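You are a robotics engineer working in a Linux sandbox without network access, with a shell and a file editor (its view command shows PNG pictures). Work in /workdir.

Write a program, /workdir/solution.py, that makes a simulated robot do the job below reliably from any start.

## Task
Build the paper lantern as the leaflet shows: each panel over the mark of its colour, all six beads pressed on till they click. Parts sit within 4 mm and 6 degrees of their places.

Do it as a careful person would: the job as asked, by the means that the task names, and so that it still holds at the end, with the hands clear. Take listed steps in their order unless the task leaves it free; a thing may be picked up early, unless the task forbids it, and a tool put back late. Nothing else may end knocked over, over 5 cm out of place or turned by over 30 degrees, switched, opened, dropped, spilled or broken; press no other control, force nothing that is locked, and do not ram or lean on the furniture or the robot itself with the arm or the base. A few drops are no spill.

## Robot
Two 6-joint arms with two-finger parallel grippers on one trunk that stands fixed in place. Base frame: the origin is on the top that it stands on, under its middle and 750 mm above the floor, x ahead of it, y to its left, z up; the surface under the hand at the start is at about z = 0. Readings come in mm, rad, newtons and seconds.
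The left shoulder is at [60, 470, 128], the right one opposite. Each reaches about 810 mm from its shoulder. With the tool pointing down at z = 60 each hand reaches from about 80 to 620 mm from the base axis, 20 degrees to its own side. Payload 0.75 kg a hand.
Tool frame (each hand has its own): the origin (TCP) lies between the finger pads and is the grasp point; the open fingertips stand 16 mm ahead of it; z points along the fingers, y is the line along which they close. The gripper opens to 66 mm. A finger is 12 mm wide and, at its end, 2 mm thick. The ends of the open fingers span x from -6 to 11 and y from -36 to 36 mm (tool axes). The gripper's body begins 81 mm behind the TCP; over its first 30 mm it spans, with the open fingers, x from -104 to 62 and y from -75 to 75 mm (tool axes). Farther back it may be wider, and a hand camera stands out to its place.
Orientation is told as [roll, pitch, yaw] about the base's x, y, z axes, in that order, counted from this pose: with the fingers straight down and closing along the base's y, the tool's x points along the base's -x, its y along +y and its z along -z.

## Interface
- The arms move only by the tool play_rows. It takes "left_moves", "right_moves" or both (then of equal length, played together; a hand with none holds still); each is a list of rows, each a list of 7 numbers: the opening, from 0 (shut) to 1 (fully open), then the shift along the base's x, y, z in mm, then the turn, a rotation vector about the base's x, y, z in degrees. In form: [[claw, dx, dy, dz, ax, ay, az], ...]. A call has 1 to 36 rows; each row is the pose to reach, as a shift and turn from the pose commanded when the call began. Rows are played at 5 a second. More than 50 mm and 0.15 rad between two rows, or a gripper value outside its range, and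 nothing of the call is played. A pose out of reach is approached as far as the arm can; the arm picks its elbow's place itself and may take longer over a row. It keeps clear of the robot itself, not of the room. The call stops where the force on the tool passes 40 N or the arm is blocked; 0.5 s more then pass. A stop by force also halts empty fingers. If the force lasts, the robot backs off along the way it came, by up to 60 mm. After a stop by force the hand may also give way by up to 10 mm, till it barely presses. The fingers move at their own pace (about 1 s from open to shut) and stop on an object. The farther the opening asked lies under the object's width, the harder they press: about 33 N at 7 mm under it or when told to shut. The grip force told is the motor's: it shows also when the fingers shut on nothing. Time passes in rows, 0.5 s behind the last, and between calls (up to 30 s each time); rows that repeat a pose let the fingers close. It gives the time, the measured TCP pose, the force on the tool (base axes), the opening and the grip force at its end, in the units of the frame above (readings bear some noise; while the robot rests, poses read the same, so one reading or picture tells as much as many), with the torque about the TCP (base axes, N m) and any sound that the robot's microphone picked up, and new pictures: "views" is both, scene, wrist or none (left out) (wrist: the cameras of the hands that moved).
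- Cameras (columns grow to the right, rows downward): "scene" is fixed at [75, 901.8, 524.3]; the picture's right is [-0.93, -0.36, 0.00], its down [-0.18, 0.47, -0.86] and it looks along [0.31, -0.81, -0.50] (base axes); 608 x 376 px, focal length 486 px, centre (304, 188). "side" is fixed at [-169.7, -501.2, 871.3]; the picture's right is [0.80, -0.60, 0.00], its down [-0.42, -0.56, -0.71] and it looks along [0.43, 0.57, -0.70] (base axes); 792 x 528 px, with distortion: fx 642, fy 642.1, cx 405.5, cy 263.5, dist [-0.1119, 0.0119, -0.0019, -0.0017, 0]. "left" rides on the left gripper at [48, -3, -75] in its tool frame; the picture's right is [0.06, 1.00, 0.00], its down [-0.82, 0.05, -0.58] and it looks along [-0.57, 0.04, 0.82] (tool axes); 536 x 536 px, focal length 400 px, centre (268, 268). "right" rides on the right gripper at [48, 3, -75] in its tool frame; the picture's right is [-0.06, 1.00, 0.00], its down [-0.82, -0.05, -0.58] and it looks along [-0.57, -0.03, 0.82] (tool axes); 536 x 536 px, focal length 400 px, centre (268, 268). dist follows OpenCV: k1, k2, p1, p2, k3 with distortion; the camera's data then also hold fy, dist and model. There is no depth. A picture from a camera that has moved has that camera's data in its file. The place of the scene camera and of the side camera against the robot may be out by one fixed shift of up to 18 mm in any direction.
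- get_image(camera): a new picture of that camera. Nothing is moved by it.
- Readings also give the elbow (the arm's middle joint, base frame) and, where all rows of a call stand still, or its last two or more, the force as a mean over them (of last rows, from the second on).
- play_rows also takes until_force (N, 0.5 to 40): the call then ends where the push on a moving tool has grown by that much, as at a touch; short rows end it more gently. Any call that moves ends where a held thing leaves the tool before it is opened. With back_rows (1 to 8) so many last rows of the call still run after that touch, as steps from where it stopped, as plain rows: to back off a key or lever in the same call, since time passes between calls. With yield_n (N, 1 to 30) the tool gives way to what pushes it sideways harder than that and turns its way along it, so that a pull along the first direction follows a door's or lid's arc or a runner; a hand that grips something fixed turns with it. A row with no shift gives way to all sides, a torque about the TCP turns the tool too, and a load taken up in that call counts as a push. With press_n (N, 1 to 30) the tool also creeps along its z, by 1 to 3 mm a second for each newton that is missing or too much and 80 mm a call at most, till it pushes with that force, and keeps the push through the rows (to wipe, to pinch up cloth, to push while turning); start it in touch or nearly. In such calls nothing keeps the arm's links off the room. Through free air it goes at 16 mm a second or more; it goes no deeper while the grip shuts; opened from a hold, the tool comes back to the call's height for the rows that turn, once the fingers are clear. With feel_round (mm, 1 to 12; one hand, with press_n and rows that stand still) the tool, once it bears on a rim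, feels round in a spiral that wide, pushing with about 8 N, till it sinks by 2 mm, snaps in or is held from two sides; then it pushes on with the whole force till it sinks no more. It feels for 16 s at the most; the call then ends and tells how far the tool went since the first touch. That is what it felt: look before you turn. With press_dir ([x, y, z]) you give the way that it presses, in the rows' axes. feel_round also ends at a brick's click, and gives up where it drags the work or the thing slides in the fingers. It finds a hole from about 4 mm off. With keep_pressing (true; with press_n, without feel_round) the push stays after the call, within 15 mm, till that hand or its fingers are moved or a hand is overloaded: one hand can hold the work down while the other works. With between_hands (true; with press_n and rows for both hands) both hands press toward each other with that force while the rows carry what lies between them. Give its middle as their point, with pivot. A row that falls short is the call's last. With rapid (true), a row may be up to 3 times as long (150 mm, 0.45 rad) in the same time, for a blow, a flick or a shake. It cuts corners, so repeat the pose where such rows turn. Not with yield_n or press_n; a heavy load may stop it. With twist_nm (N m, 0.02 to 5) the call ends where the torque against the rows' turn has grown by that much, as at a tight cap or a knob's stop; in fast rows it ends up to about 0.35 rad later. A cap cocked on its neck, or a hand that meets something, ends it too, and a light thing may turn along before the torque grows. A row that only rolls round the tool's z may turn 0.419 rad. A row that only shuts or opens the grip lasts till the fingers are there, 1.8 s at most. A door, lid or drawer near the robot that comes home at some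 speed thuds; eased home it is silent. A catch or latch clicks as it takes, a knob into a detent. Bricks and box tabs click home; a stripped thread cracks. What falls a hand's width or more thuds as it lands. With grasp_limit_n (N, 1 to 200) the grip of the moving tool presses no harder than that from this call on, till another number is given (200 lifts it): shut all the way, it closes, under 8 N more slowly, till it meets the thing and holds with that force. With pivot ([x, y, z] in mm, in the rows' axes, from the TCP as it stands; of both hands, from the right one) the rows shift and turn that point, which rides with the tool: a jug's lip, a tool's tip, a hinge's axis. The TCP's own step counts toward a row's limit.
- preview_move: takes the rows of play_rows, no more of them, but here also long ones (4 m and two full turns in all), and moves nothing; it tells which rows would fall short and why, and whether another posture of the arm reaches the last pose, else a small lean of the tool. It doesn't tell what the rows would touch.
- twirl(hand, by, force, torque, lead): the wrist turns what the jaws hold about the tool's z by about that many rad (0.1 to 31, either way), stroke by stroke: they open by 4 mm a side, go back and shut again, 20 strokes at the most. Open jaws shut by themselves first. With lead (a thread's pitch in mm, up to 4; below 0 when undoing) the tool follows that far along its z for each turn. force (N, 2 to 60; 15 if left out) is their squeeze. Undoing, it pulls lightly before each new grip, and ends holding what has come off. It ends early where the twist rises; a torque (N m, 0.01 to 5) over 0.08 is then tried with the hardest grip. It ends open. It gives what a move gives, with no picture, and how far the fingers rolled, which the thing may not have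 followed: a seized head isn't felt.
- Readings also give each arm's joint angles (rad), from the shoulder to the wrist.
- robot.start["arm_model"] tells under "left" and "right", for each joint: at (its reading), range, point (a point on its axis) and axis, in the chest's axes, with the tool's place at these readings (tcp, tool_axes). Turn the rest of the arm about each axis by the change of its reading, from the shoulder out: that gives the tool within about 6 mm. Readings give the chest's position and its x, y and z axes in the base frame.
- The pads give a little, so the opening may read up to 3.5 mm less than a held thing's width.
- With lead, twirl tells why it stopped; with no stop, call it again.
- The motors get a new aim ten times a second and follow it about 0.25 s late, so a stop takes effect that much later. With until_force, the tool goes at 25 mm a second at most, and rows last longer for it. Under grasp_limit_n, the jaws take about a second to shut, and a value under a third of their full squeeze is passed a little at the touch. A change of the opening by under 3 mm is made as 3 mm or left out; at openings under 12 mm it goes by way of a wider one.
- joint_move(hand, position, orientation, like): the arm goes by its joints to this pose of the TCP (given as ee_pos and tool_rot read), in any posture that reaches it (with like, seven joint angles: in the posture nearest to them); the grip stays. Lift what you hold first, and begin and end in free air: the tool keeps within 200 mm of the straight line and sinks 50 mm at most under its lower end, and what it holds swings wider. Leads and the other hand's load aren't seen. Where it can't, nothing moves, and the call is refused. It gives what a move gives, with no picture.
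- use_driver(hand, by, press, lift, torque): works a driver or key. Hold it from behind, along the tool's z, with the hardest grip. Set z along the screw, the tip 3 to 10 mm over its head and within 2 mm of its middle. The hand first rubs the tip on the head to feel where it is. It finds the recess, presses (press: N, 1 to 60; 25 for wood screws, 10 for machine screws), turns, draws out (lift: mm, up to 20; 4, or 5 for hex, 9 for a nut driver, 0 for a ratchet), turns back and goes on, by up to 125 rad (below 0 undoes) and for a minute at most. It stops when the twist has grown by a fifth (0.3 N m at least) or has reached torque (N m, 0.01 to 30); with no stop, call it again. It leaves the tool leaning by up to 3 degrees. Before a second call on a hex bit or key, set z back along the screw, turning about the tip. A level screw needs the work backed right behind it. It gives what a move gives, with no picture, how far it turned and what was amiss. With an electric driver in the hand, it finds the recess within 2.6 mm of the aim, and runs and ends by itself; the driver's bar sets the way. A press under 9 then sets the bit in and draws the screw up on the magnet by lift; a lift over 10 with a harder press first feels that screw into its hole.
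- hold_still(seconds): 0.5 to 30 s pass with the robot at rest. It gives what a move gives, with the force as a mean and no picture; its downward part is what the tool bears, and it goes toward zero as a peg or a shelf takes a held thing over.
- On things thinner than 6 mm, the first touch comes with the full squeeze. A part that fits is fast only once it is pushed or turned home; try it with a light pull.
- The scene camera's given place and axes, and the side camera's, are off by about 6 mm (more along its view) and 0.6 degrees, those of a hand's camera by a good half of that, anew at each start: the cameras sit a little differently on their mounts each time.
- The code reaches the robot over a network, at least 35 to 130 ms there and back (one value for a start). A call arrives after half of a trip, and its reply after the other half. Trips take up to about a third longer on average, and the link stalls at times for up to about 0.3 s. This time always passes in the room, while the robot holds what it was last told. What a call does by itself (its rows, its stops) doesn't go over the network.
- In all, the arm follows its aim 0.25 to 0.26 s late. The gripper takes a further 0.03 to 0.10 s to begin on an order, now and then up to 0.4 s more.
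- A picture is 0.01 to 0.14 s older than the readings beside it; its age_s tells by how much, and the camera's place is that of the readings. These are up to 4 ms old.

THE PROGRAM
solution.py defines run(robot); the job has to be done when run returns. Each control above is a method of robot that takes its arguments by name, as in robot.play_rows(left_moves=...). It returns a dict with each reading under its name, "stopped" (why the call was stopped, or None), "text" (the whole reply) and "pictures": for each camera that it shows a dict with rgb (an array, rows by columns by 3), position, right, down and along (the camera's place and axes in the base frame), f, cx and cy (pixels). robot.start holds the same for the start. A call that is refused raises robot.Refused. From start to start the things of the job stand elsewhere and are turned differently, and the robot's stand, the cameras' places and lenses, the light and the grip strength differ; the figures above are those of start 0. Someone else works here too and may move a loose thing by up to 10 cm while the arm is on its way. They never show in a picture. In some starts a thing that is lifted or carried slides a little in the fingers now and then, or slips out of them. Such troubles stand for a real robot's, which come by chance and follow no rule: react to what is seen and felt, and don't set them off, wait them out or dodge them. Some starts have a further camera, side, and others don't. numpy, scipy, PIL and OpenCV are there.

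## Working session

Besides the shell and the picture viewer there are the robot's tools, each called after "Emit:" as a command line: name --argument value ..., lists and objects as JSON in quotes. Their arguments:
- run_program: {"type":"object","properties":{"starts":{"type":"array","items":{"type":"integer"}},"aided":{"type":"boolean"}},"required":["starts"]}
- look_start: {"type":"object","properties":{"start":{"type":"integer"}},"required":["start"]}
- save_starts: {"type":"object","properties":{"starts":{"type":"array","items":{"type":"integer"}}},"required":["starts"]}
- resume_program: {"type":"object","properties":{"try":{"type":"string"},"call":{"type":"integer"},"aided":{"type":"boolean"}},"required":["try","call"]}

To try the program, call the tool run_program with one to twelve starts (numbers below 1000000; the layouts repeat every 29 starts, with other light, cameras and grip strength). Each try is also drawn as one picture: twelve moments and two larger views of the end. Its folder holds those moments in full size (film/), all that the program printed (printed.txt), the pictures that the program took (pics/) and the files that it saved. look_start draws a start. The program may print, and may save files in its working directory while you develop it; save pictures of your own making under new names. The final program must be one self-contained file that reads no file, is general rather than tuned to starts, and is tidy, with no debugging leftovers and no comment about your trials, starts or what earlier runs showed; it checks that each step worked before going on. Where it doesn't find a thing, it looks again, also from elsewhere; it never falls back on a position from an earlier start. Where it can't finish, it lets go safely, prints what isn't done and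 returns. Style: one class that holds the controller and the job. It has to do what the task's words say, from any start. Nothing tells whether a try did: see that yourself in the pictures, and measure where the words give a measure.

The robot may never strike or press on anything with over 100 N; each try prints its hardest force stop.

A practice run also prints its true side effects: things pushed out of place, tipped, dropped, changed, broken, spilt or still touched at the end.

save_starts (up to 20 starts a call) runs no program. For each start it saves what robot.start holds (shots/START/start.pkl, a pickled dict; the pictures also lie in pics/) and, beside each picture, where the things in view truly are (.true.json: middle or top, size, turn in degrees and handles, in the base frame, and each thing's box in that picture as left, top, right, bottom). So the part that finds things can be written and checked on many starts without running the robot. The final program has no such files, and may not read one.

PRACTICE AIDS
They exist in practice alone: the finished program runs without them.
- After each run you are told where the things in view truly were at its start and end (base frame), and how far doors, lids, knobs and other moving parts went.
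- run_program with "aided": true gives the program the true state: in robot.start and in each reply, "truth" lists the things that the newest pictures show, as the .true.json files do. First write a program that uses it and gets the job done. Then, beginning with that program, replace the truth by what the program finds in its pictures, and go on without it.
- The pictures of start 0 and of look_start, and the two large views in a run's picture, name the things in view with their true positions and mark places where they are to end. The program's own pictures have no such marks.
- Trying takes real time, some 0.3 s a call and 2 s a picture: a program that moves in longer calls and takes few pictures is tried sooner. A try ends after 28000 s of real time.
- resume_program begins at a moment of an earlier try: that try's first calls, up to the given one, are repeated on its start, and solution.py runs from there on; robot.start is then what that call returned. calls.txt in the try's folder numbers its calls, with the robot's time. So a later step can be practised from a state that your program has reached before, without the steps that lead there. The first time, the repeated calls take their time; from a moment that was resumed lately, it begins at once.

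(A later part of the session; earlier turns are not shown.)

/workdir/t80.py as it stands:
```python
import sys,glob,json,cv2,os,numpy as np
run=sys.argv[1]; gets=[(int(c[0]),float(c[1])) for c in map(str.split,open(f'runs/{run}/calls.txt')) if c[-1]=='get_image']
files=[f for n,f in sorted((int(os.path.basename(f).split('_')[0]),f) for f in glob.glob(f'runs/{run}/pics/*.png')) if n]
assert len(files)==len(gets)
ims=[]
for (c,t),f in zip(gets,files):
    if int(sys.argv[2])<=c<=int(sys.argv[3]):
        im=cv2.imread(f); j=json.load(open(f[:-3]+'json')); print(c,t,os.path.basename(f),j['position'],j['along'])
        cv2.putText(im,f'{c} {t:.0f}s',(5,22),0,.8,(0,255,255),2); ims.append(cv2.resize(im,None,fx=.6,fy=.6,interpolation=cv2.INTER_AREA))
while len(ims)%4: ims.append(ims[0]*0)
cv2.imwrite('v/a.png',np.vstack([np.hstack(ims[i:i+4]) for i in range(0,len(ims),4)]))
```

View /workdir/v/end087.png

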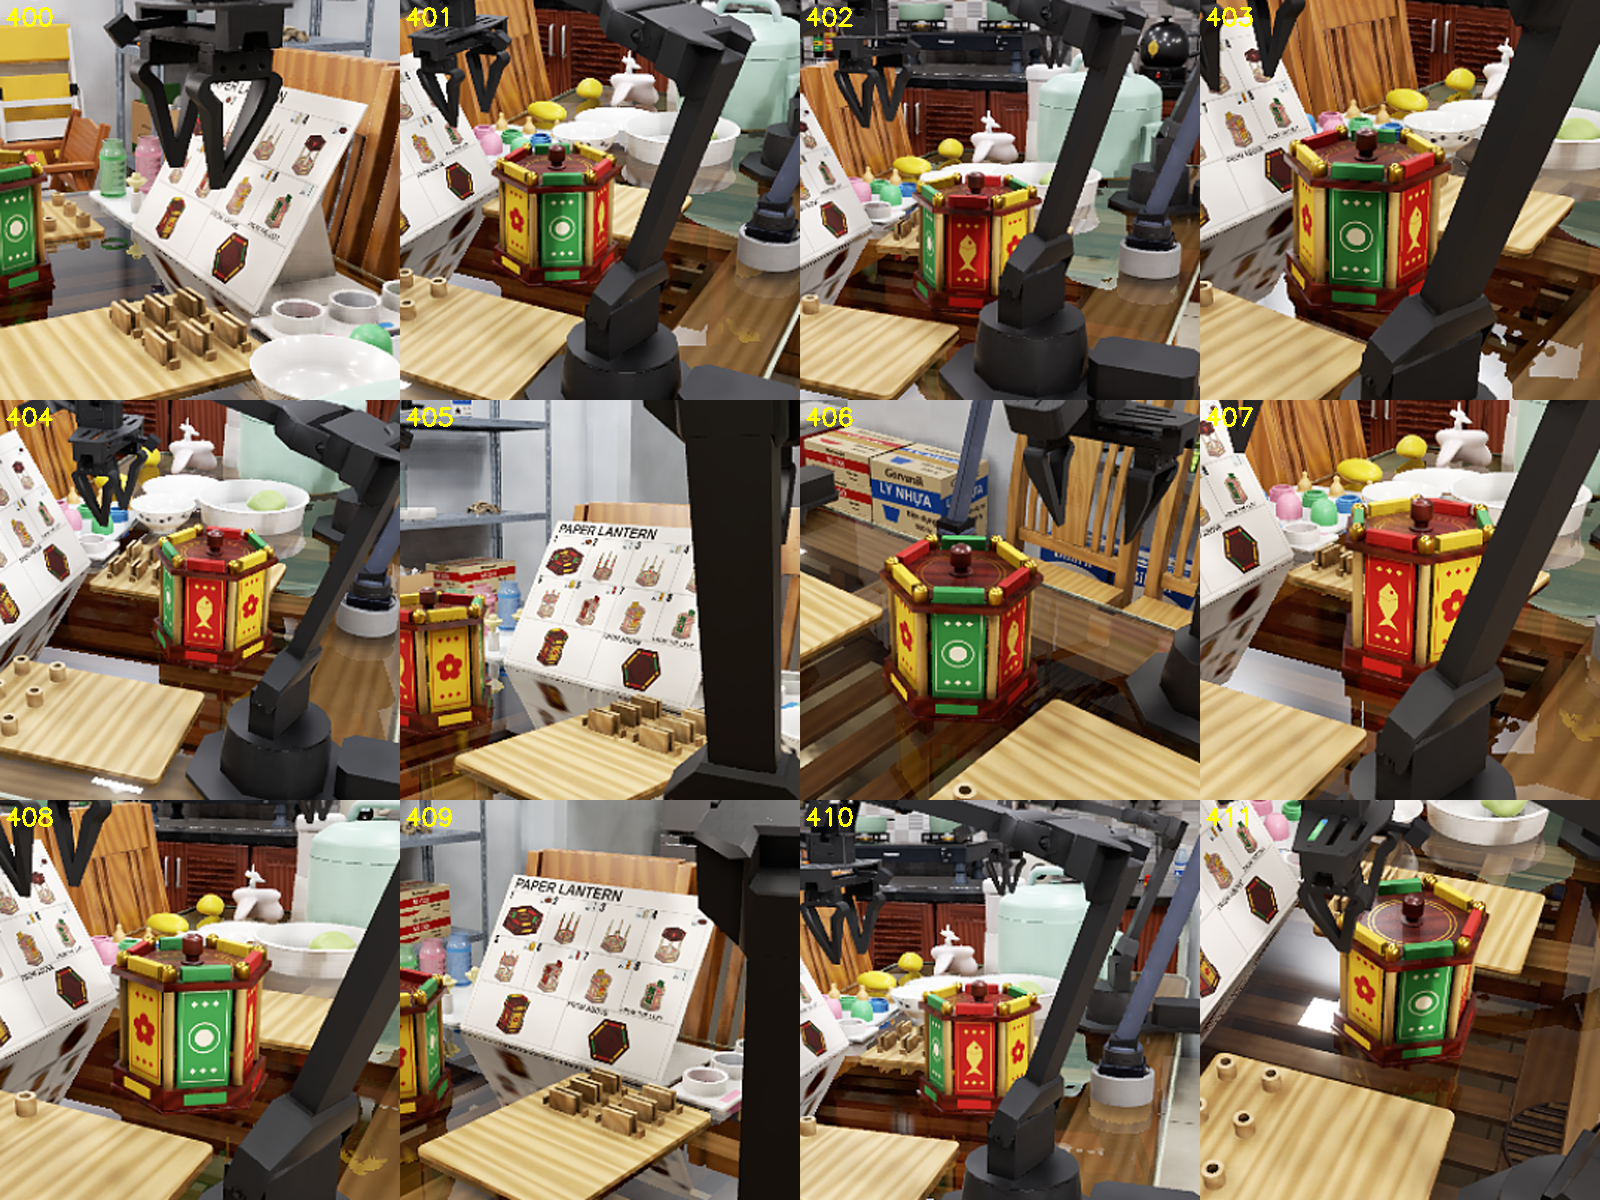

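View /workdir/v/last087.png

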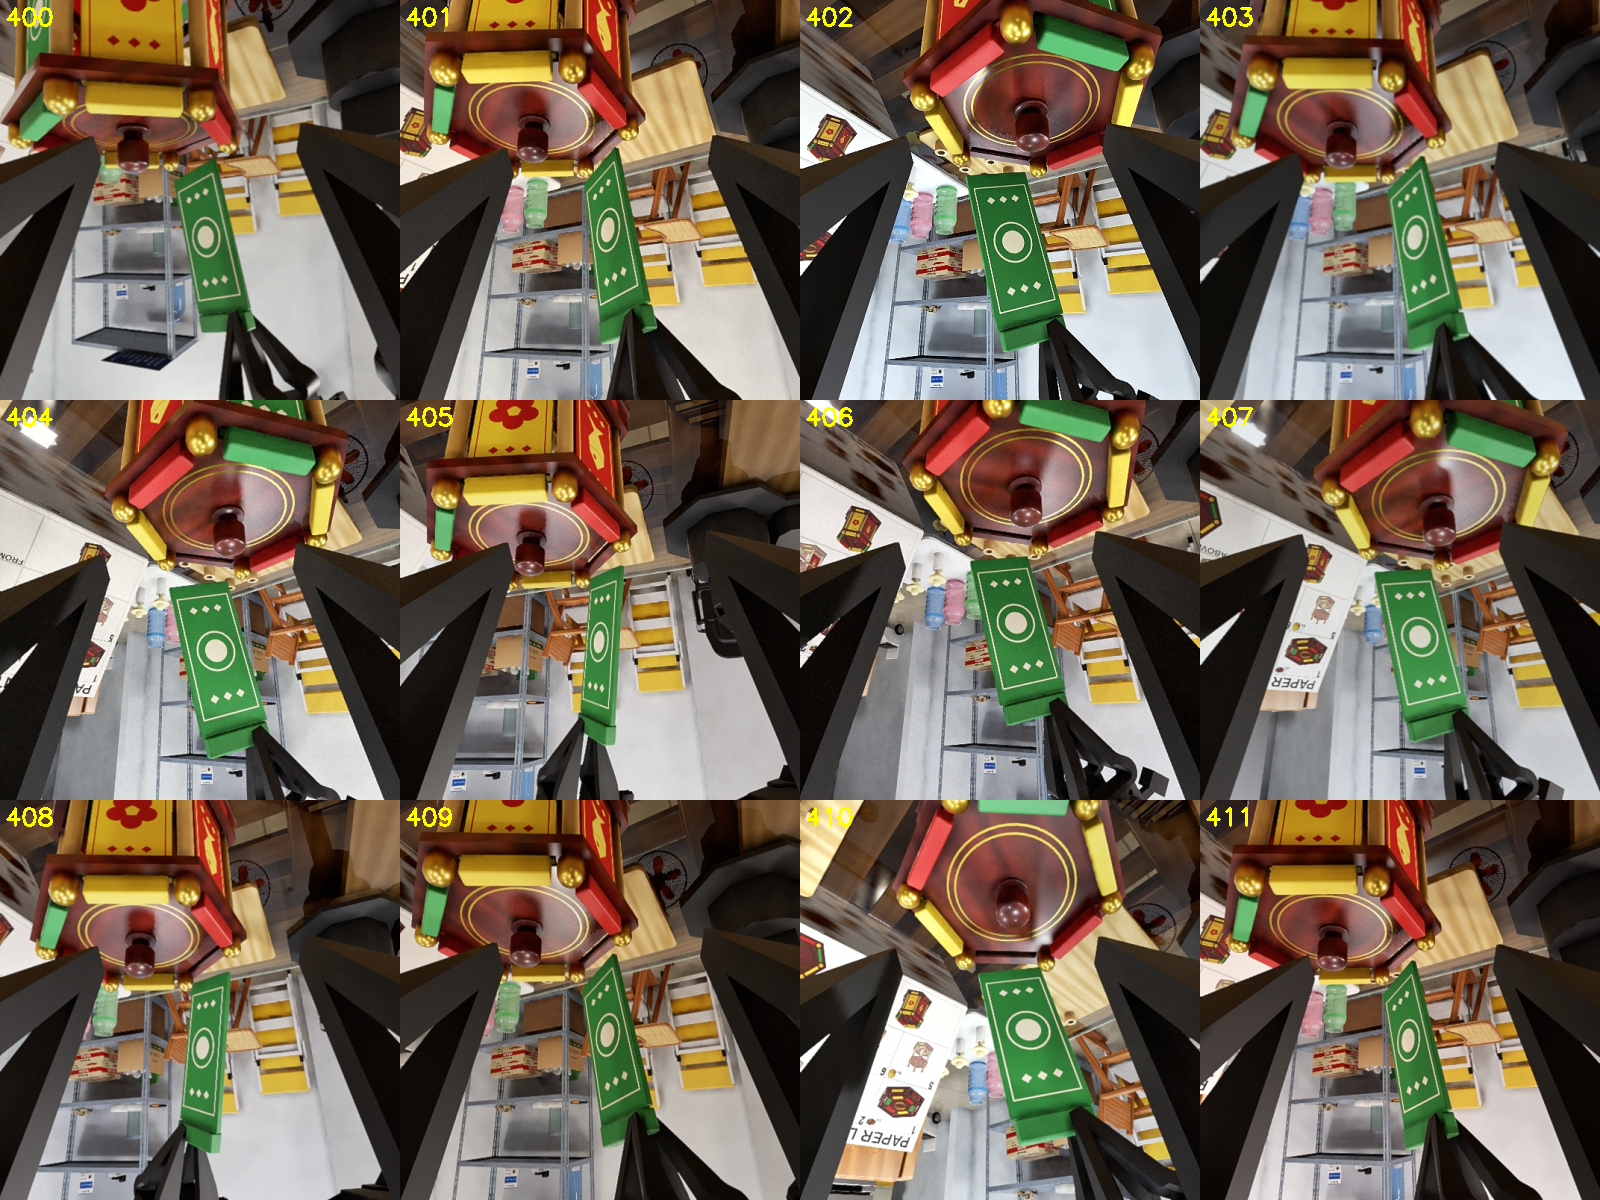

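Emit:
run_program --starts '[412,413,414,415,416,417,418,419,420,421,422,423]' --aided false

```text
start 412: the program ran to its end; ended at 1355 s after 746 calls; force stops 0; side effects: none; picture: runs/088_start412/film.png
truly, at the start (base frame, mm): lantern base middle [230.0, 141.0, 20.0], turned -6.0 degrees; bamboo post middle [470.0, 505.0, 90.0], turned -90.0 degrees; bamboo post middle [470.0, 430.0, 90.0], turned -90.0 degrees; bamboo post middle [470.0, 355.0, 90.0], turned -90.0 degrees; bamboo post middle [410.0, 505.0, 90.0], turned -90.0 degrees; bamboo post middle [410.0, 430.0, 90.0], turned -90.0 degrees; bamboo post middle [410.0, 355.0, 90.0], turned -90.0 degrees; battery candle middle [194.0, 495.0, 42.0], turned 144.0 degrees; lantern roof middle [204.0, -118.0, 30.0], turned 17.0 degrees; red lantern panel middle [462.0, -65.0, 84.0], turned -85.0 degrees; yellow lantern panel middle [417.0, -69.0, 84.0], turned -85.0 degrees; green lantern panel middle [371.0, -73.0, 84.0], turned -85.0 degrees; red lantern panel middle [424.0, -159.0, 84.0], turned -85.0 degrees; yellow lantern panel middle [379.0, -163.0, 84.0], turned -85.0 degrees; green lantern panel middle [470.0, -155.0, 84.0], turned -85.0 degrees; gold bead middle [224.0, 563.0, 10.0], turned 130.0 degrees
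truly, at the end (base frame, mm): lantern base middle [230.0, 141.0, 20.0], turned -6.0 degrees; bamboo post middle [197.0, 216.0, 90.0], turned -156.0 degrees; bamboo post middle [279.0, 206.0, 90.0], turned -136.0 degrees; bamboo post middle [312.0, 131.0, 90.0], turned -133.0 degrees; bamboo post middle [149.0, 150.0, 90.0], turned -177.0 degrees; bamboo post middle [182.0, 74.0, 90.0], turned -156.0 degrees; bamboo post middle [263.0, 65.0, 90.0], turned -137.0 degrees; battery candle middle [230.0, 140.0, 66.0], turned -59.0 degrees; lantern roof middle [231.0, 140.0, 174.0], turned 53.0 degrees; red lantern panel middle [239.0, 211.0, 100.0], turned -7.0 degrees; yellow lantern panel middle [173.0, 182.0, 100.0], turned -127.0 degrees; green lantern panel middle [295.0, 169.0, 100.0], turned -66.0 degrees; red lantern panel middle [222.0, 70.0, 100.0], turned -7.0 degrees; yellow lantern panel middle [287.0, 98.0, 100.0], turned -127.0 degrees; green lantern panel middle [165.0, 113.0, 100.0], turned -66.0 degrees; gold bead middle [197.0, 216.0, 170.0], turned 39.0 degrees
The lantern is built.

start 413: the program ran to its end; ended at 1423 s after 771 calls; force stops 0; side effects: none; picture: runs/088_start413/film.png
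truly, at the start (base frame, mm): lantern base middle [301.0, 127.0, 20.0], turned -90.0 degrees; bamboo post middle [470.0, 455.0, 90.0], turned -90.0 degrees; bamboo post middle [470.0, 380.0, 90.0], turned -90.0 degrees; bamboo post middle [470.0, 305.0, 90.0], turned -90.0 degrees; bamboo post middle [410.0, 455.0, 90.0], turned -90.0 degrees; bamboo post middle [410.0, 380.0, 90.0], turned -90.0 degrees; bamboo post middle [410.0, 305.0, 90.0], turned -90.0 degrees; battery candle middle [332.0, 347.0, 42.0], turned 4.0 degrees; lantern roof middle [181.0, -183.0, 30.0], turned 179.0 degrees; red lantern panel middle [479.0, -115.0, 84.0], turned -92.0 degrees; yellow lantern panel middle [433.0, -113.0, 84.0], turned -92.0 degrees; green lantern panel middle [387.0, -111.0, 84.0], turned -92.0 degrees; red lantern panel middle [429.0, -203.0, 84.0], turned -92.0 degrees; yellow lantern panel middle [383.0, -201.0, 84.0], turned -92.0 degrees; green lantern panel middle [475.0, -205.0, 84.0], turned -92.0 degrees; gold bead middle [286.0, 277.0, 18.0], turned 124.0 degrees
truly, at the end (base frame, mm): lantern base middle [301.0, 127.0, 20.0], turned -90.0 degrees; bamboo post middle [230.0, 169.0, 90.0], turned -144.0 degrees; bamboo post middle [230.0, 87.0, 90.0], turned -140.0 degrees; bamboo post middle [300.0, 45.0, 90.0], turned -140.0 degrees; bamboo post middle [301.0, 209.0, 90.0], turned -140.0 degrees; bamboo post middle [372.0, 168.0, 90.0], turned -121.0 degrees; bamboo post middle [372.0, 86.0, 90.0], turned -121.0 degrees; battery candle middle [301.0, 126.0, 66.0], turned -22.0 degrees; lantern roof middle [301.0, 128.0, 174.0], turned -150.0 degrees; red lantern panel middle [230.0, 128.0, 100.0], turned -91.0 degrees; yellow lantern panel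 middle [337.0, 190.0, 100.0], turned -30.0 degrees; green lantern panel middle [336.0, 66.0, 100.0], turned 30.0 degrees; red lantern panel middle [372.0, 126.0, 100.0], turned -91.0 degrees; yellow lantern panel middle [266.0, 67.0, 100.0], turned -30.0 degrees; green lantern panel middle [266.0, 190.0, 100.0], turned 30.0 degrees; gold bead middle [372.0, 87.0, 170.0], turned 94.0 degrees
At 1300 s: the panel is not where it was
The lantern is built.

start 414: the program ran to its end; ended at 1695 s after 977 calls; force stops 0; side effects: none; picture: runs/088_start414/film.png
truly, at the start (base frame, mm): lantern base middle [280.0, 165.0, 20.0], turned -83.0 degrees; bamboo post middle [470.0, 505.0, 90.0], turned -90.0 degrees; bamboo post middle [470.0, 430.0, 90.0], turned -90.0 degrees; bamboo post middle [470.0, 355.0, 90.0], turned -90.0 degrees; bamboo post middle [410.0, 505.0, 90.0], turned -90.0 degrees; bamboo post middle [410.0, 430.0, 90.0], turned -90.0 degrees; bamboo post middle [410.0, 355.0, 90.0], turned -90.0 degrees; battery candle middle [256.0, 355.0, 42.0], turned -167.0 degrees; lantern roof middle [181.0, -109.0, 30.0], turned 174.0 degrees; red lantern panel middle [474.0, -77.0, 84.0], turned -93.0 degrees; yellow lantern panel middle [428.0, -75.0, 84.0], turned -93.0 degrees; green lantern panel middle [383.0, -73.0, 84.0], turned -93.0 degrees; red lantern panel middle [424.0, -165.0, 84.0], turned -93.0 degrees; yellow lantern panel middle [378.0, -163.0, 84.0], turned -93.0 degrees; green lantern panel middle [470.0, -167.0, 84.0], turned -93.0 degrees; gold bead middle [316.0, 572.0, 9.0], turned -57.0 degrees
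truly, at the end (base frame, mm): lantern base middle [280.0, 165.0, 20.0], turned -83.0 degrees; bamboo post middle [270.0, 246.0, 90.0], turned -139.0 degrees; bamboo post middle [345.0, 214.0, 90.0], turned -129.0 degrees; bamboo post middle [355.0, 132.0, 90.0], turned -133.0 degrees; bamboo post middle [204.0, 197.0, 90.0], turned -153.0 degrees; bamboo post middle [214.0, 115.0, 90.0], turned -152.0 degrees; bamboo post middle [289.0, 83.0, 90.0], turned -133.0 degrees; battery candle middle [280.0, 164.0, 66.0], turned 165.0 degrees; lantern roof middle [280.0, 165.0, 174.0], turned -143.0 degrees; red lantern panel middle [209.0, 156.0, 100.0], turned -83.0 degrees; yellow lantern panel middle [307.0, 230.0, 100.0], turned -23.0 degrees; green lantern panel middle [323.0, 108.0, 100.0], turned -143.0 degrees; red lantern panel middle [350.0, 172.0, 100.0], turned -83.0 degrees; yellow lantern panel middle [252.0, 100.0, 100.0], turned -23.0 degrees; green lantern panel middle [236.0, 221.0, 100.0], turned -143.0 degrees; gold bead middle [215.0, 115.0, 170.0], turned -125.0 degrees
The lantern is built.

start 415: the program ran to its end; ended at 1327 s after 709 calls; force stops 0; side effects: none; picture: runs/088_start415/film.png
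truly, at the start (base frame, mm): lantern base middle [297.0, 148.0, 20.0], turned -92.0 degrees; bamboo post middle [470.0, 455.0, 90.0], turned -90.0 degrees; bamboo post middle [470.0, 380.0, 90.0], turned -90.0 degrees; bamboo post middle [470.0, 305.0, 90.0], turned -90.0 degrees; bamboo post middle [410.0, 455.0, 90.0], turned -90.0 degrees; bamboo post middle [410.0, 380.0, 90.0], turned -90.0 degrees; bamboo post middle [410.0, 305.0, 90.0], turned -90.0 degrees; battery candle middle [287.0, 512.0, 37.0], turned 180.0 degrees; lantern roof middle [256.0, -160.0, 30.0], turned -4.0 degrees; red lantern panel middle [478.0, -100.0, 84.0], turned -89.0 degrees; yellow lantern panel middle [432.0, -100.0, 84.0], turned -89.0 degrees; green lantern panel middle [386.0, -101.0, 84.0], turned -89.0 degrees; red lantern panel middle [434.0, -190.0, 84.0], turned -89.0 degrees; yellow lantern panel middle [388.0, -191.0, 84.0], turned -89.0 degrees; green lantern panel middle [480.0, -190.0, 84.0], turned -89.0 degrees; gold bead middle [246.0, 374.0, 18.0], turned -25.0 degrees
truly, at the end (base frame, mm): lantern base middle [297.0, 148.0, 20.0], turned -92.0 degrees; bamboo post middle [228.0, 191.0, 90.0], turned -162.0 degrees; bamboo post middle [225.0, 109.0, 90.0], turned -159.0 degrees; bamboo post middle [301.0, 230.0, 90.0], turned -143.0 degrees; bamboo post middle [370.0, 186.0, 90.0], turned -123.0 degrees; battery candle middle [297.0, 147.0, 66.0], turned 103.0 degrees; lantern roof middle [298.0, 148.0, 174.0], turned 28.0 degrees; red lantern panel middle [226.0, 151.0, 100.0], turned -92.0 degrees; yellow lantern panel middle [335.0, 209.0, 100.0], turned -32.0 degrees; green lantern panel middle [331.0, 86.0, 100.0], turned 28.0 degrees; red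 lantern panel middle [368.0, 146.0, 100.0], turned -92.0 degrees; yellow lantern panel middle [260.0, 88.0, 100.0], turned -32.0 degrees; green lantern panel middle [264.0, 211.0, 100.0], turned 28.0 degrees; gold bead middle [370.0, 186.0, 170.0], turned -42.0 degrees; gold bead middle [367.0, 104.0, 170.0], turned -179.0 degrees; gold bead middle [295.0, 66.0, 170.0], turned 85.0 degrees
The lantern is built.

start 416: the program ran to its end; ended at 1371 s after 841 calls; force stops 0; side effects: none; picture: runs/088_start416/film.png
truly, at the start (base frame, mm): lantern base middle [226.0, 150.0, 20.0], turned -106.0 degrees; bamboo post middle [455.0, 496.0, 90.0], turned -93.0 degrees; bamboo post middle [451.0, 421.0, 90.0], turned -93.0 degrees; bamboo post middle [447.0, 347.0, 90.0], turned -93.0 degrees; bamboo post middle [395.0, 500.0, 90.0], turned -93.0 degrees; bamboo post middle [391.0, 425.0, 90.0], turned -93.0 degrees; bamboo post middle [387.0, 350.0, 90.0], turned -93.0 degrees; battery candle middle [205.0, 386.0, 42.0], turned 167.0 degrees; lantern roof middle [194.0, -119.0, 30.0], turned 106.0 degrees; red lantern panel middle [467.0, -65.0, 84.0], turned -87.0 degrees; yellow lantern panel middle [421.0, -68.0, 84.0], turned -87.0 degrees; green lantern panel middle [375.0, -70.0, 84.0], turned -87.0 degrees; red lantern panel middle [426.0, -157.0, 84.0], turned -87.0 degrees; yellow lantern panel middle [380.0, -160.0, 84.0], turned -87.0 degrees; green lantern panel middle [472.0, -155.0, 84.0], turned -87.0 degrees; gold bead middle [241.0, 336.0, 18.0], turned 55.0 degrees
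truly, at the end (base frame, mm): lantern base middle [226.0, 150.0, 20.0], turned -106.0 degrees; bamboo post middle [169.0, 209.0, 90.0], turned -156.0 degrees; bamboo post middle [147.0, 130.0, 90.0], turned -156.0 degrees; bamboo post middle [204.0, 71.0, 90.0], turned -156.0 degrees; bamboo post middle [248.0, 229.0, 90.0], turned -136.0 degrees; bamboo post middle [305.0, 170.0, 90.0], turned -127.0 degrees; bamboo post middle [283.0, 91.0, 90.0], turned -136.0 degrees; battery candle middle [226.0, 149.0, 66.0], turned 29.0 degrees; lantern roof middle [226.0, 150.0, 174.0], turned 134.0 degrees; red lantern panel middle [158.0, 169.0, 100.0], turned -106.0 degrees; yellow lantern panel middle [277.0, 200.0, 100.0], turned -46.0 degrees; green lantern panel middle [243.0, 81.0, 100.0], turned 13.0 degrees; red lantern panel middle [294.0, 131.0, 100.0], turned -106.0 degrees; yellow lantern panel middle [175.0, 101.0, 100.0], turned -46.0 degrees; green lantern panel middle [207.0, 219.0, 100.0], turned 14.0 degrees; gold bead middle [283.0, 90.0, 170.0], turned 39.0 degrees
At 526 s: the bead is not where it was
The lantern is built.

start 417: the program ran to its end; ended at 1384 s after 735 calls; force stops 0; side effects: none; picture: runs/088_start417/film.png
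truly, at the start (base frame, mm): lantern base middle [247.0, 142.0, 20.0], turned 177.0 degrees; bamboo post middle [470.0, 505.0, 90.0], turned -90.0 degrees; bamboo post middle [470.0, 430.0, 90.0], turned -90.0 degrees; bamboo post middle [470.0, 355.0, 90.0], turned -90.0 degrees; bamboo post middle [410.0, 505.0, 90.0], turned -90.0 degrees; bamboo post middle [410.0, 430.0, 90.0], turned -90.0 degrees; bamboo post middle [410.0, 355.0, 90.0], turned -90.0 degrees; battery candle middle [274.0, 492.0, 42.0], turned 176.0 degrees; lantern roof middle [189.0, -114.0, 30.0], turned 5.0 degrees; red lantern panel middle [478.0, -41.0, 84.0], turned -87.0 degrees; yellow lantern panel middle [432.0, -44.0, 84.0], turned -87.0 degrees; green lantern panel middle [386.0, -46.0, 84.0], turned -87.0 degrees; red lantern panel middle [436.0, -134.0, 84.0], turned -87.0 degrees; yellow lantern panel middle [390.0, -136.0, 84.0], turned -87.0 degrees; green lantern panel middle [482.0, -131.0, 84.0], turned -87.0 degrees; gold bead middle [373.0, 526.0, 18.0], turned 45.0 degrees
truly, at the end (base frame, mm): lantern base middle [247.0, 142.0, 20.0], turned 177.0 degrees; bamboo post middle [209.0, 215.0, 90.0], turned -154.0 degrees; bamboo post middle [291.0, 210.0, 90.0], turned -134.0 degrees; bamboo post middle [328.0, 137.0, 90.0], turned -134.0 degrees; bamboo post middle [165.0, 146.0, 90.0], turned -153.0 degrees; bamboo post middle [201.0, 73.0, 90.0], turned -153.0 degrees; bamboo post middle [283.0, 68.0, 90.0], turned -134.0 degrees; battery candle middle [248.0, 142.0, 66.0], turned 125.0 degrees; lantern roof middle [246.0, 142.0, 174.0], turned -3.0 degrees; red lantern panel middle [250.0, 212.0, 100.0], turned -3.0 degrees; yellow lantern panel middle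 [187.0, 180.0, 100.0], turned -123.0 degrees; green lantern panel middle [310.0, 174.0, 100.0], turned -63.0 degrees; red lantern panel middle [242.0, 71.0, 100.0], turned -3.0 degrees; yellow lantern panel middle [305.0, 102.0, 100.0], turned -122.0 degrees; green lantern panel middle [182.0, 110.0, 100.0], turned -63.0 degrees; gold bead middle [291.0, 210.0, 170.0], turned -4.0 degrees
The lantern is built.

start 418: the program ran to its end; ended at 1567 s after 1055 calls; force stops 0; side effects: none; picture: runs/088_start418/film.png
truly, at the start (base frame, mm): lantern base middle [295.0, 192.0, 20.0], turned -88.0 degrees; bamboo post middle [470.0, 505.0, 90.0], turned -90.0 degrees; bamboo post middle [470.0, 430.0, 90.0], turned -90.0 degrees; bamboo post middle [470.0, 355.0, 90.0], turned -90.0 degrees; bamboo post middle [410.0, 505.0, 90.0], turned -90.0 degrees; bamboo post middle [410.0, 430.0, 90.0], turned -90.0 degrees; bamboo post middle [410.0, 355.0, 90.0], turned -90.0 degrees; battery candle middle [290.0, 438.0, 42.0], turned -21.0 degrees; lantern roof middle [224.0, -154.0, 30.0], turned 170.0 degrees; red lantern panel middle [481.0, -59.0, 84.0], turned -88.0 degrees; yellow lantern panel middle [435.0, -60.0, 84.0], turned -88.0 degrees; green lantern panel middle [389.0, -62.0, 84.0], turned -88.0 degrees; red lantern panel middle [438.0, -150.0, 84.0], turned -88.0 degrees; yellow lantern panel middle [392.0, -152.0, 84.0], turned -88.0 degrees; green lantern panel middle [484.0, -149.0, 84.0], turned -88.0 degrees; gold bead middle [177.0, 513.0, 9.0], turned 95.0 degrees
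truly, at the end (base frame, mm): lantern base middle [295.0, 192.0, 20.0], turned -88.0 degrees; bamboo post middle [223.0, 231.0, 90.0], turned -139.0 degrees; bamboo post middle [225.0, 149.0, 90.0], turned -139.0 degrees; bamboo post middle [298.0, 110.0, 90.0], turned -139.0 degrees; bamboo post middle [293.0, 274.0, 90.0], turned -119.0 degrees; bamboo post middle [365.0, 235.0, 90.0], turned -135.0 degrees; bamboo post middle [368.0, 152.0, 90.0], turned -118.0 degrees; battery candle middle [295.0, 191.0, 66.0], turned -69.0 degrees; lantern roof middle [295.0, 192.0, 174.0], turned -149.0 degrees; red lantern panel middle [224.0, 189.0, 100.0], turned -89.0 degrees; yellow lantern panel middle [329.0, 254.0, 100.0], turned -28.0 degrees; green lantern panel middle [333.0, 131.0, 100.0], turned 31.0 degrees; red lantern panel middle [366.0, 194.0, 100.0], turned -89.0 degrees; yellow lantern panel middle [262.0, 129.0, 100.0], turned -28.0 degrees; green lantern panel middle [258.0, 253.0, 100.0], turned 31.0 degrees; gold bead middle [225.0, 149.0, 170.0], turned 101.0 degrees
At 467 s: out of reach
At 1520 s: the panel does not enter the roof
The lantern is built.

start 419: the program ran to its end; ended at 1407 s after 766 calls; force stops 0; side effects: none; picture: runs/088_start419/film.png
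truly, at the start (base frame, mm): lantern base middle [230.0, 166.0, 20.0], turned -175.0 degrees; bamboo post middle [460.0, 502.0, 90.0], turned -93.0 degrees; bamboo post middle [456.0, 427.0, 90.0], turned -93.0 degrees; bamboo post middle [453.0, 353.0, 90.0], turned -93.0 degrees; bamboo post middle [400.0, 505.0, 90.0], turned -93.0 degrees; bamboo post middle [396.0, 430.0, 90.0], turned -93.0 degrees; bamboo post middle [393.0, 355.0, 90.0], turned -93.0 degrees; battery candle middle [212.0, 535.0, 42.0], turned -62.0 degrees; lantern roof middle [188.0, -90.0, 30.0], turned -175.0 degrees; red lantern panel middle [463.0, -52.0, 84.0], turned -84.0 degrees; yellow lantern panel middle [417.0, -57.0, 84.0], turned -84.0 degrees; green lantern panel middle [372.0, -63.0, 84.0], turned -84.0 degrees; red lantern panel middle [428.0, -147.0, 84.0], turned -84.0 degrees; yellow lantern panel middle [382.0, -152.0, 84.0], turned -84.0 degrees; green lantern panel middle [473.0, -142.0, 84.0], turned -84.0 degrees; gold bead middle [219.0, 467.0, 18.0], turned 0.0 degrees
truly, at the end (base frame, mm): lantern base middle [230.0, 166.0, 20.0], turned -175.0 degrees; bamboo post middle [183.0, 233.0, 90.0], turned -165.0 degrees; bamboo post middle [149.0, 159.0, 90.0], turned -164.0 degrees; bamboo post middle [196.0, 91.0, 90.0], turned -145.0 degrees; bamboo post middle [265.0, 240.0, 90.0], turned -145.0 degrees; bamboo post middle [312.0, 172.0, 90.0], turned -144.0 degrees; bamboo post middle [277.0, 98.0, 90.0], turned -129.0 degrees; battery candle middle [230.0, 165.0, 66.0], turned 105.0 degrees; lantern roof middle [230.0, 166.0, 174.0], turned -175.0 degrees; red lantern panel middle [225.0, 236.0, 100.0], turned 5.0 degrees; yellow lantern panel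 middle [166.0, 197.0, 100.0], turned -115.0 degrees; green lantern panel middle [172.0, 125.0, 100.0], turned -55.0 degrees; red lantern panel middle [237.0, 94.0, 100.0], turned 5.0 degrees; yellow lantern panel middle [294.0, 136.0, 100.0], turned -115.0 degrees; green lantern panel middle [288.0, 207.0, 100.0], turned -55.0 degrees; gold bead middle [265.0, 241.0, 170.0], turned -51.0 degrees
The lantern is built.

start 420: the program ran to its end; ended at 1349 s after 749 calls; force stops 0; side effects: none; picture: runs/088_start420/film.png
truly, at the start (base frame, mm): lantern base middle [278.0, 168.0, 20.0], turned -73.0 degrees; bamboo post middle [470.0, 505.0, 90.0], turned -90.0 degrees; bamboo post middle [470.0, 430.0, 90.0], turned -90.0 degrees; bamboo post middle [470.0, 355.0, 90.0], turned -90.0 degrees; bamboo post middle [410.0, 505.0, 90.0], turned -90.0 degrees; bamboo post middle [410.0, 430.0, 90.0], turned -90.0 degrees; bamboo post middle [410.0, 355.0, 90.0], turned -90.0 degrees; battery candle middle [260.0, 502.0, 42.0], turned -111.0 degrees; lantern roof middle [217.0, -110.0, 30.0], turned -80.0 degrees; red lantern panel middle [471.0, -48.0, 84.0], turned -92.0 degrees; yellow lantern panel middle [425.0, -47.0, 84.0], turned -92.0 degrees; green lantern panel middle [379.0, -46.0, 84.0], turned -92.0 degrees; red lantern panel middle [422.0, -137.0, 84.0], turned -92.0 degrees; yellow lantern panel middle [377.0, -136.0, 84.0], turned -92.0 degrees; green lantern panel middle [468.0, -138.0, 84.0], turned -92.0 degrees; gold bead middle [213.0, 396.0, 18.0], turned -112.0 degrees
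truly, at the end (base frame, mm): lantern base middle [278.0, 168.0, 20.0], turned -73.0 degrees; bamboo post middle [255.0, 247.0, 90.0], turned -144.0 degrees; bamboo post middle [335.0, 228.0, 90.0], turned -143.0 degrees; bamboo post middle [358.0, 149.0, 90.0], turned -123.0 degrees; bamboo post middle [198.0, 188.0, 90.0], turned -144.0 degrees; bamboo post middle [222.0, 109.0, 90.0], turned -145.0 degrees; bamboo post middle [302.0, 90.0, 90.0], turned -143.0 degrees; battery candle middle [279.0, 169.0, 66.0], turned -144.0 degrees; lantern roof middle [278.0, 169.0, 174.0], turned -73.0 degrees; red lantern panel middle [210.0, 148.0, 100.0], turned -74.0 degrees; yellow lantern panel middle [295.0, 237.0, 100.0], turned -14.0 degrees; green lantern panel middle [329.0, 119.0, 100.0], turned -133.0 degrees; red lantern panel middle [346.0, 188.0, 100.0], turned -74.0 degrees; yellow lantern panel middle [262.0, 100.0, 100.0], turned -14.0 degrees; green lantern panel middle [226.0, 217.0, 100.0], turned -134.0 degrees; gold bead middle [222.0, 108.0, 170.0], turned -148.0 degrees
The lantern is built.

start 421: the program ran to its end; ended at 466 s after 256 calls; force stops 0; side effects: none; picture: runs/088_start421/film.png
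truly, at the start (base frame, mm): lantern base middle [273.0, 176.0, 20.0], turned -92.0 degrees; bamboo post middle [470.0, 505.0, 90.0], turned -90.0 degrees; bamboo post middle [470.0, 430.0, 90.0], turned -90.0 degrees; bamboo post middle [470.0, 355.0, 90.0], turned -90.0 degrees; bamboo post middle [410.0, 505.0, 90.0], turned -90.0 degrees; bamboo post middle [410.0, 430.0, 90.0], turned -90.0 degrees; bamboo post middle [410.0, 355.0, 90.0], turned -90.0 degrees; battery candle middle [206.0, 359.0, 42.0], turned -107.0 degrees; lantern roof middle [231.0, -175.0, 30.0], turned 66.0 degrees; red lantern panel middle [473.0, -77.0, 84.0], turned -98.0 degrees; yellow lantern panel middle [427.0, -71.0, 84.0], turned -98.0 degrees; green lantern panel middle [382.0, -64.0, 84.0], turned -98.0 degrees; red lantern panel middle [415.0, -160.0, 84.0], turned -98.0 degrees; yellow lantern panel middle [369.0, -154.0, 84.0], turned -98.0 degrees; green lantern panel middle [460.0, -166.0, 84.0], turned -98.0 degrees; gold bead middle [389.0, 563.0, 10.0], turned -31.0 degrees
truly, at the end (base frame, mm): lantern base middle [273.0, 176.0, 20.0], turned -92.0 degrees; bamboo post middle [470.0, 505.0, 90.0], turned -90.0 degrees; bamboo post middle [470.0, 430.0, 90.0], turned -90.0 degrees; bamboo post middle [470.0, 355.0, 90.0], turned -90.0 degrees; bamboo post middle [410.0, 505.0, 90.0], turned -90.0 degrees; bamboo post middle [410.0, 430.0, 90.0], turned -90.0 degrees; bamboo post middle [410.0, 355.0, 90.0], turned -90.0 degrees; battery candle middle [206.0, 359.0, 42.0], turned -107.0 degrees; lantern roof middle [231.0, -175.0, 30.0], turned 66.0 degrees; red lantern panel middle [473.0, -77.0, 84.0], turned -98.0 degrees; yellow lantern panel middle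 [427.0, -71.0, 84.0], turned -98.0 degrees; green lantern panel middle [382.0, -64.0, 84.0], turned -98.0 degrees; red lantern panel middle [415.0, -160.0, 84.0], turned -98.0 degrees; yellow lantern panel middle [369.0, -154.0, 84.0], turned -98.0 degrees; green lantern panel middle [460.0, -166.0, 84.0], turned -98.0 degrees; gold bead middle [389.0, 563.0, 10.0], turned -31.0 degrees
At 57 s: the right camera does not see the base
At 114 s: the right camera does not see the base
At 172 s: the right camera does not see the base
At 229 s: the right camera does not see the base
At 287 s: the right camera does not see the base
At 346 s: the right camera does not see the base
At 404 s: the right camera does not see the base
At 463 s: the right camera does not see the base
Not done: the posts, the candle, the roof, the beads, the panels, the clicks

start 422: the program ran to its end; ended at 1395 s after 881 calls; force stops 0; side effects: none; picture: runs/088_start422/film.png
truly, at the start (base frame, mm): lantern base middle [279.0, 170.0, 20.0], turned -97.0 degrees; bamboo post middle [458.0, 486.0, 90.0], turned -92.0 degrees; bamboo post middle [456.0, 411.0, 90.0], turned -92.0 degrees; bamboo post middle [454.0, 336.0, 90.0], turned -92.0 degrees; bamboo post middle [398.0, 488.0, 90.0], turned -92.0 degrees; bamboo post middle [396.0, 413.0, 90.0], turned -92.0 degrees; bamboo post middle [394.0, 338.0, 90.0], turned -92.0 degrees; battery candle middle [256.0, 463.0, 42.0], turned 17.0 degrees; lantern roof middle [252.0, -74.0, 30.0], turned 100.0 degrees; red lantern panel middle [483.0, -39.0, 84.0], turned -90.0 degrees; yellow lantern panel middle [437.0, -39.0, 84.0], turned -90.0 degrees; green lantern panel middle [391.0, -39.0, 84.0],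 turned -90.0 degrees; red lantern panel middle [437.0, -129.0, 84.0], turned -90.0 degrees; yellow lantern panel middle [391.0, -129.0, 84.0], turned -90.0 degrees; green lantern panel middle [483.0, -129.0, 84.0], turned -90.0 degrees; gold bead middle [262.0, 382.0, 18.0], turned -116.0 degrees
truly, at the end (base frame, mm): lantern base middle [279.0, 170.0, 20.0], turned -97.0 degrees; bamboo post middle [214.0, 220.0, 90.0], turned -147.0 degrees; bamboo post middle [204.0, 138.0, 90.0], turned -147.0 degrees; bamboo post middle [269.0, 89.0, 90.0], turned -147.0 degrees; bamboo post middle [289.0, 252.0, 90.0], turned -127.0 degrees; bamboo post middle [354.0, 203.0, 90.0], turned -113.0 degrees; bamboo post middle [345.0, 122.0, 90.0], turned -128.0 degrees; battery candle middle [279.0, 171.0, 66.0], turned 1.0 degrees; lantern roof middle [279.0, 171.0, 174.0], turned 143.0 degrees; red lantern panel middle [209.0, 179.0, 100.0], turned -97.0 degrees; yellow lantern panel middle [321.0, 228.0, 100.0], turned -37.0 degrees; green lantern panel middle [307.0, 106.0, 100.0], turned 24.0 degrees; red lantern panel middle [349.0, 163.0, 100.0], turned -97.0 degrees; yellow lantern panel middle [237.0, 114.0, 100.0], turned -37.0 degrees; green lantern panel middle [251.0, 236.0, 100.0], turned 22.0 degrees; gold bead middle [269.0, 89.0, 170.0], turned -149.0 degrees
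At 260 s: the candle is not where it was
The lantern is built.

start 423: the program ran to its end; ended at 1431 s after 957 calls; force stops 0; side effects: none; picture: runs/088_start423/film.png
truly, at the start (base frame, mm): lantern base middle [218.0, 223.0, 20.0], turned -104.0 degrees; bamboo post middle [462.0, 553.0, 90.0], turned -92.0 degrees; bamboo post middle [460.0, 479.0, 90.0], turned -92.0 degrees; bamboo post middle [458.0, 404.0, 90.0], turned -92.0 degrees; bamboo post middle [403.0, 555.0, 90.0], turned -92.0 degrees; bamboo post middle [400.0, 480.0, 90.0], turned -92.0 degrees; bamboo post middle [398.0, 405.0, 90.0], turned -92.0 degrees; battery candle middle [282.0, 654.0, 19.0], turned -175.0 degrees; lantern roof middle [207.0, -63.0, 30.0], turned -98.0 degrees; red lantern panel middle [483.0, -14.0, 84.0], turned -92.0 degrees; yellow lantern panel middle [437.0, -13.0, 84.0], turned -92.0 degrees; green lantern panel middle [391.0, -12.0, 84.0], turned -92.0 degrees; red lantern panel middle [434.0, -103.0, 84.0], turned -92.0 degrees; yellow lantern panel middle [388.0, -102.0, 84.0], turned -92.0 degrees; green lantern panel middle [480.0, -104.0, 84.0], turned -92.0 degrees; gold bead middle [223.0, 396.0, 18.0], turned 102.0 degrees
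truly, at the end (base frame, mm): lantern base middle [218.0, 223.0, 20.0], turned -104.0 degrees; bamboo post middle [159.0, 279.0, 90.0], turned -174.0 degrees; bamboo post middle [139.0, 200.0, 90.0], turned -174.0 degrees; bamboo post middle [199.0, 143.0, 90.0], turned -136.0 degrees; bamboo post middle [238.0, 302.0, 90.0], turned -154.0 degrees; bamboo post middle [297.0, 245.0, 90.0], turned -135.0 degrees; bamboo post middle [277.0, 166.0, 90.0], turned -134.0 degrees; battery candle middle [218.0, 222.0, 66.0], turned -71.0 degrees; lantern roof middle [218.0, 223.0, 174.0], turned -104.0 degrees; red lantern panel middle [149.0, 239.0, 100.0], turned -105.0 degrees; yellow lantern panel middle [267.0, 274.0, 100.0], turned -43.0 degrees; green lantern panel middle [237.0, 154.0, 100.0], turned 16.0 degrees; red lantern panel middle [286.0, 205.0, 100.0], turned -105.0 degrees; yellow lantern panel middle [169.0, 172.0, 100.0], turned -43.0 degrees; green lantern panel middle [198.0, 291.0, 100.0], turned 16.0 degrees; gold bead middle [277.0, 166.0, 170.0], turned 94.0 degrees
The lantern is built.
```

```bash
cd /workdir; grep -n "def sight_base" solution.py; sed -n '/def sight_base/,/def survey_posts/p' solution.py; sed -n '/^def colour_masks/,/^def find_roof/p' solution.py; python3 t80.py 088_start421 0 36
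```

```text
1264:    def sight_base(self, view):
    def sight_base(self, view):
        """Whether this view shows the base; if so, it is added to the sightings."""
        guesses = [(self.base.frame, self.colours)] if self.base else []
        for frame, colours in itertools.chain(guesses, find_base(view)):
            frame = self.fit(self.base, [view], frame, (10, 6, 4), LOOSE, base_marks(colours)).frame
            fit = self.fit(self.base, [view], frame, (3, 2), LOOSE, base_model(colours))
            if fit.share > 0.36 and fit.good > 100:
                if not self.base:
                    self.base, self.colours = self.add_part("base", fit.frame), colours
                fit.frame = min((fit.frame @ yawed(k * np.pi / 3) for k in range(6) if colours[k] == self.colours[0]),
                                key=lambda turn: abs(gap(turn, self.base.frame)[2]))
                self.add_sighting(view, self.base, fit)
                return True
        return False

    def sight_roof(self, view, middle):
        """Whether this view shows the roof; if so, it is added to the sightings, or the lantern is set under it."""
        slack, model = LEVEL if self.seated("roof") else LOOSE, MODELS["roof"]
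        for guess in itertools.chain([self.roof.frame] if self.roof else [], find_roof(view, middle, (120, 160))):
            starts = (self.fit(self.roof, [view], guess, (10, 6, 4), slack, model[len(roof_circles()):]),
                      self.fit(self.roof, [view], guess, (24, 16, 10, 6, 4), slack, model))
            fit = max((self.fit(self.roof, [view], start.frame, (3, 2), slack, model) for start in starts),
                      key=lambda fit: fit.good)
            if fit.share > 0.36 and fit.good > 100:
                self.roof = self.roof or self.add_part("roof", fit.frame)
                fit.frame = min((fit.frame @ yawed(k * np.pi / 3) for k in range(6)),
                                key=lambda turn: abs(gap(turn, self.roof.frame)[2]))
                if self.roof.seat is None:
                    self.add_sighting(view, self.roof, fit)
                else:
                    frame = fit.frame @ inverse(self.roof.seat)
                    self.move_lantern(yawed(yaw_of(frame), (*fit.frame[:2, 3], 0)))
                return True
        return False

    # ------------------------------------------------------------ finding the parts

    def park(self, arm):
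        side = np.sign(self.shoulder(arm)[1])
        self.go(arm, tool_pose((300, 400 * side, 360 if arm.held else 300), 0.0))
        if not arm.held and arm.claw < 1:
            self.grip(arm, OPENING)

    def beside_base(self, x, y):
        """Where a search begins: at x, and y to the left of the base; elsewhere after failures."""
        return (x, self.base.frame[1, 3] + y, 0) + 70 * (self.failures > 1) * level(2.4 * self.failures)

    def start_up(self):
        """Raises the hands and learns where their cameras ride."""
        for arm in self.arms:
            self.send(arm, [arm.command] * 2)
            self.look(arm)
        self.park(self.right)
        self.park(self.left)

    def survey_base(self):
        """Finds the base, and calibrates both arms on it."""
        for middle in ((260, 160, 20), (300, 60, 20), (300, 280, 20), (380, 160, 20)):
            if any(self.sight_base(view) for view in self.see(self.left, middle, (400, 0, 15))):
                break
        else:
            raise RuntimeError("base not found")
        self.floors["middle"] = 30.0
        looks = ((self.left, ((260, 0, 5), (250, 60, 25, 40), (250, 70, 20, -30), (300, 0, 45), (250, -60, 25, 30),
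                              (260, -70, 15, -50), (210, 0, 10))),
                 (self.right, ((300, 0, 45), (330, -25, 45, 40), (330, 25, 45, -40))))
        for arm, arm_looks in looks:
            seen = sum(self.sight_base(view) for look in arm_looks
                       for view in self.see(arm, apply(self.base.frame, 20 * UP), look))
            self.park(arm)
            if seen <= len(arm_looks) / 2:
                raise RuntimeError(f"the {arm.name} camera does not see the base")
        self.calibrated = True

    def find_lantern(self):
        """Looks for the lantern again; a hand that holds something looks past its fingertips."""
        top = (self.seated("roof") or [self.base])[0]
        for arm in self.arms:
            self.park(arm)
        for arm in self.arms:
            views = (view for turn, slant in ((0, 15), (40, 35), (-40, 35))
                     for view in self.see(arm, top.frame[:3, 3], (360, turn, slant, 0, 0.45 if arm.held else 0.12)))
            seen = any(self.sight_base(view) if top is self.base else self.sight_roof(view, top.frame[:3, 3])
                       for view in views)
            self.park(arm)
            if seen:
                break
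        self.doubted = False

    def survey_posts(self):
def colour_masks(view):
    hue, saturation, value = cv2.split(cv2.cvtColor(view["soft"] / 255, cv2.COLOR_RGB2HSV))
    return {"yellow": (hue > 42) & (hue < 75) & (saturation > 0.3) & (value > 0.55),
            "green": (hue > 100) & (hue < 175) & (saturation > 0.22) & (value > 0.3),
            "red": (np.abs(wrap(hue, 360)) < 16) & (saturation > 0.45) & (value > 0.55)}


def find_base(view):
    """Guesses at the base's pose and its marks' colours from patches of the marks' size."""
    patches = []
    for colour, mask in colour_masks(view).items():
        mask = cv2.morphologyEx(mask.astype(np.uint8), cv2.MORPH_OPEN, np.ones((3, 3)))
        for outline in cv2.findContours(mask, cv2.RETR_LIST, cv2.CHAIN_APPROX_NONE)[0]:
            flat = on_level(view, outline[:, 0], BASE_TOP)[:, :2].astype(np.float32)
            centre, size, turn = cv2.minAreaRect(flat)
            if 30 < max(size) < 56 and 10 < min(size) < 24:
                patches.append((colour, np.array(centre), np.radians(turn + 90 * (size[0] > size[1]))))
    guesses = []
    for (_, centre, across), flip in itertools.product(patches, (0, np.pi)):
        marks = np.array([53 * level(across + flip + k * np.pi / 3)[:2] for k in range(6)])
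        pairs = [(k, patch) for k in range(6) for patch in patches
                 if np.linalg.norm(centre - marks[0] + marks[k] - patch[1]) < 14]
        colours = {k % 3: patch[0] for k, patch in pairs}
        if len(set(colours.values())) == 2 and len(colours) == 2:
            colours[3 - sum(colours)] = ({"red", "yellow", "green"} - set(colours.values())).pop()
        if len(pairs) >= 3 and len(set(colours.values())) == 3:
            middle = np.mean([patch[1] - marks[k] for k, patch in pairs], 0)
            guesses.append((len(pairs), yawed(across + flip - np.pi / 6, (*middle, 0)),
                            tuple(colours[k % 3] for k in range(6))))
    return [guess[1:] for guess in sorted(guesses, key=lambda guess: -guess[0])[:3]]


def find_roof(view, middle, extent):
2 1.2 002_left.png [231.6, 310.1, 431.3] [0.5611, 0.0471, -0.8264]
4 2.4 004_right.png [348.1, -466.8, 277.0] [0.5577, -0.0315, -0.8294]
8 9.2 009_left.png [142.2, 323.7, 367.2] [0.3504, -0.4874, -0.7998]
10 11.7 012_left.png [253.3, 188.2, 277.4] [0.0847, -0.1486, -0.9852]
12 14.2 014_left.png [172.8, 160.4, 247.9] [0.446, 0.023, -0.8948]
14 18.3 017_left.png [196.1, 147.6, 259.5] [0.34, 0.2204, -0.9143]
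16 23.7 020_left.png [178.2, 294.9, 284.6] [0.3407, -0.4698, -0.8145]
18 28.9 023_left.png [288.1, 224.8, 259.6] [-0.1887, -0.2386, -0.9526]
20 32.9 025_left.png [309.1, 237.9, 267.9] [-0.1226, -0.368, -0.9217]
22 35.2 028_left.png [252.5, 204.6, 224.8] [0.1521, -0.2187, -0.9639]
25 43.1 032_right.png [186.9, -63.1, 282.4] [0.2859, 0.7308, -0.6198]
27 46.3 034_right.png [122.1, -59.1, 309.3] [0.4953, 0.5832, -0.644]
29 51.5 037_right.png [304.9, -105.0, 310.8] [-0.1475, 0.7602, -0.6327]
34 59.9 043_left.png [244.5, 392.9, 378.6] [0.5557, -0.0179, -0.8312]
36 61.1 045_right.png [251.5, -396.3, 378.2] [0.5882, -0.0419, -0.8076]
```

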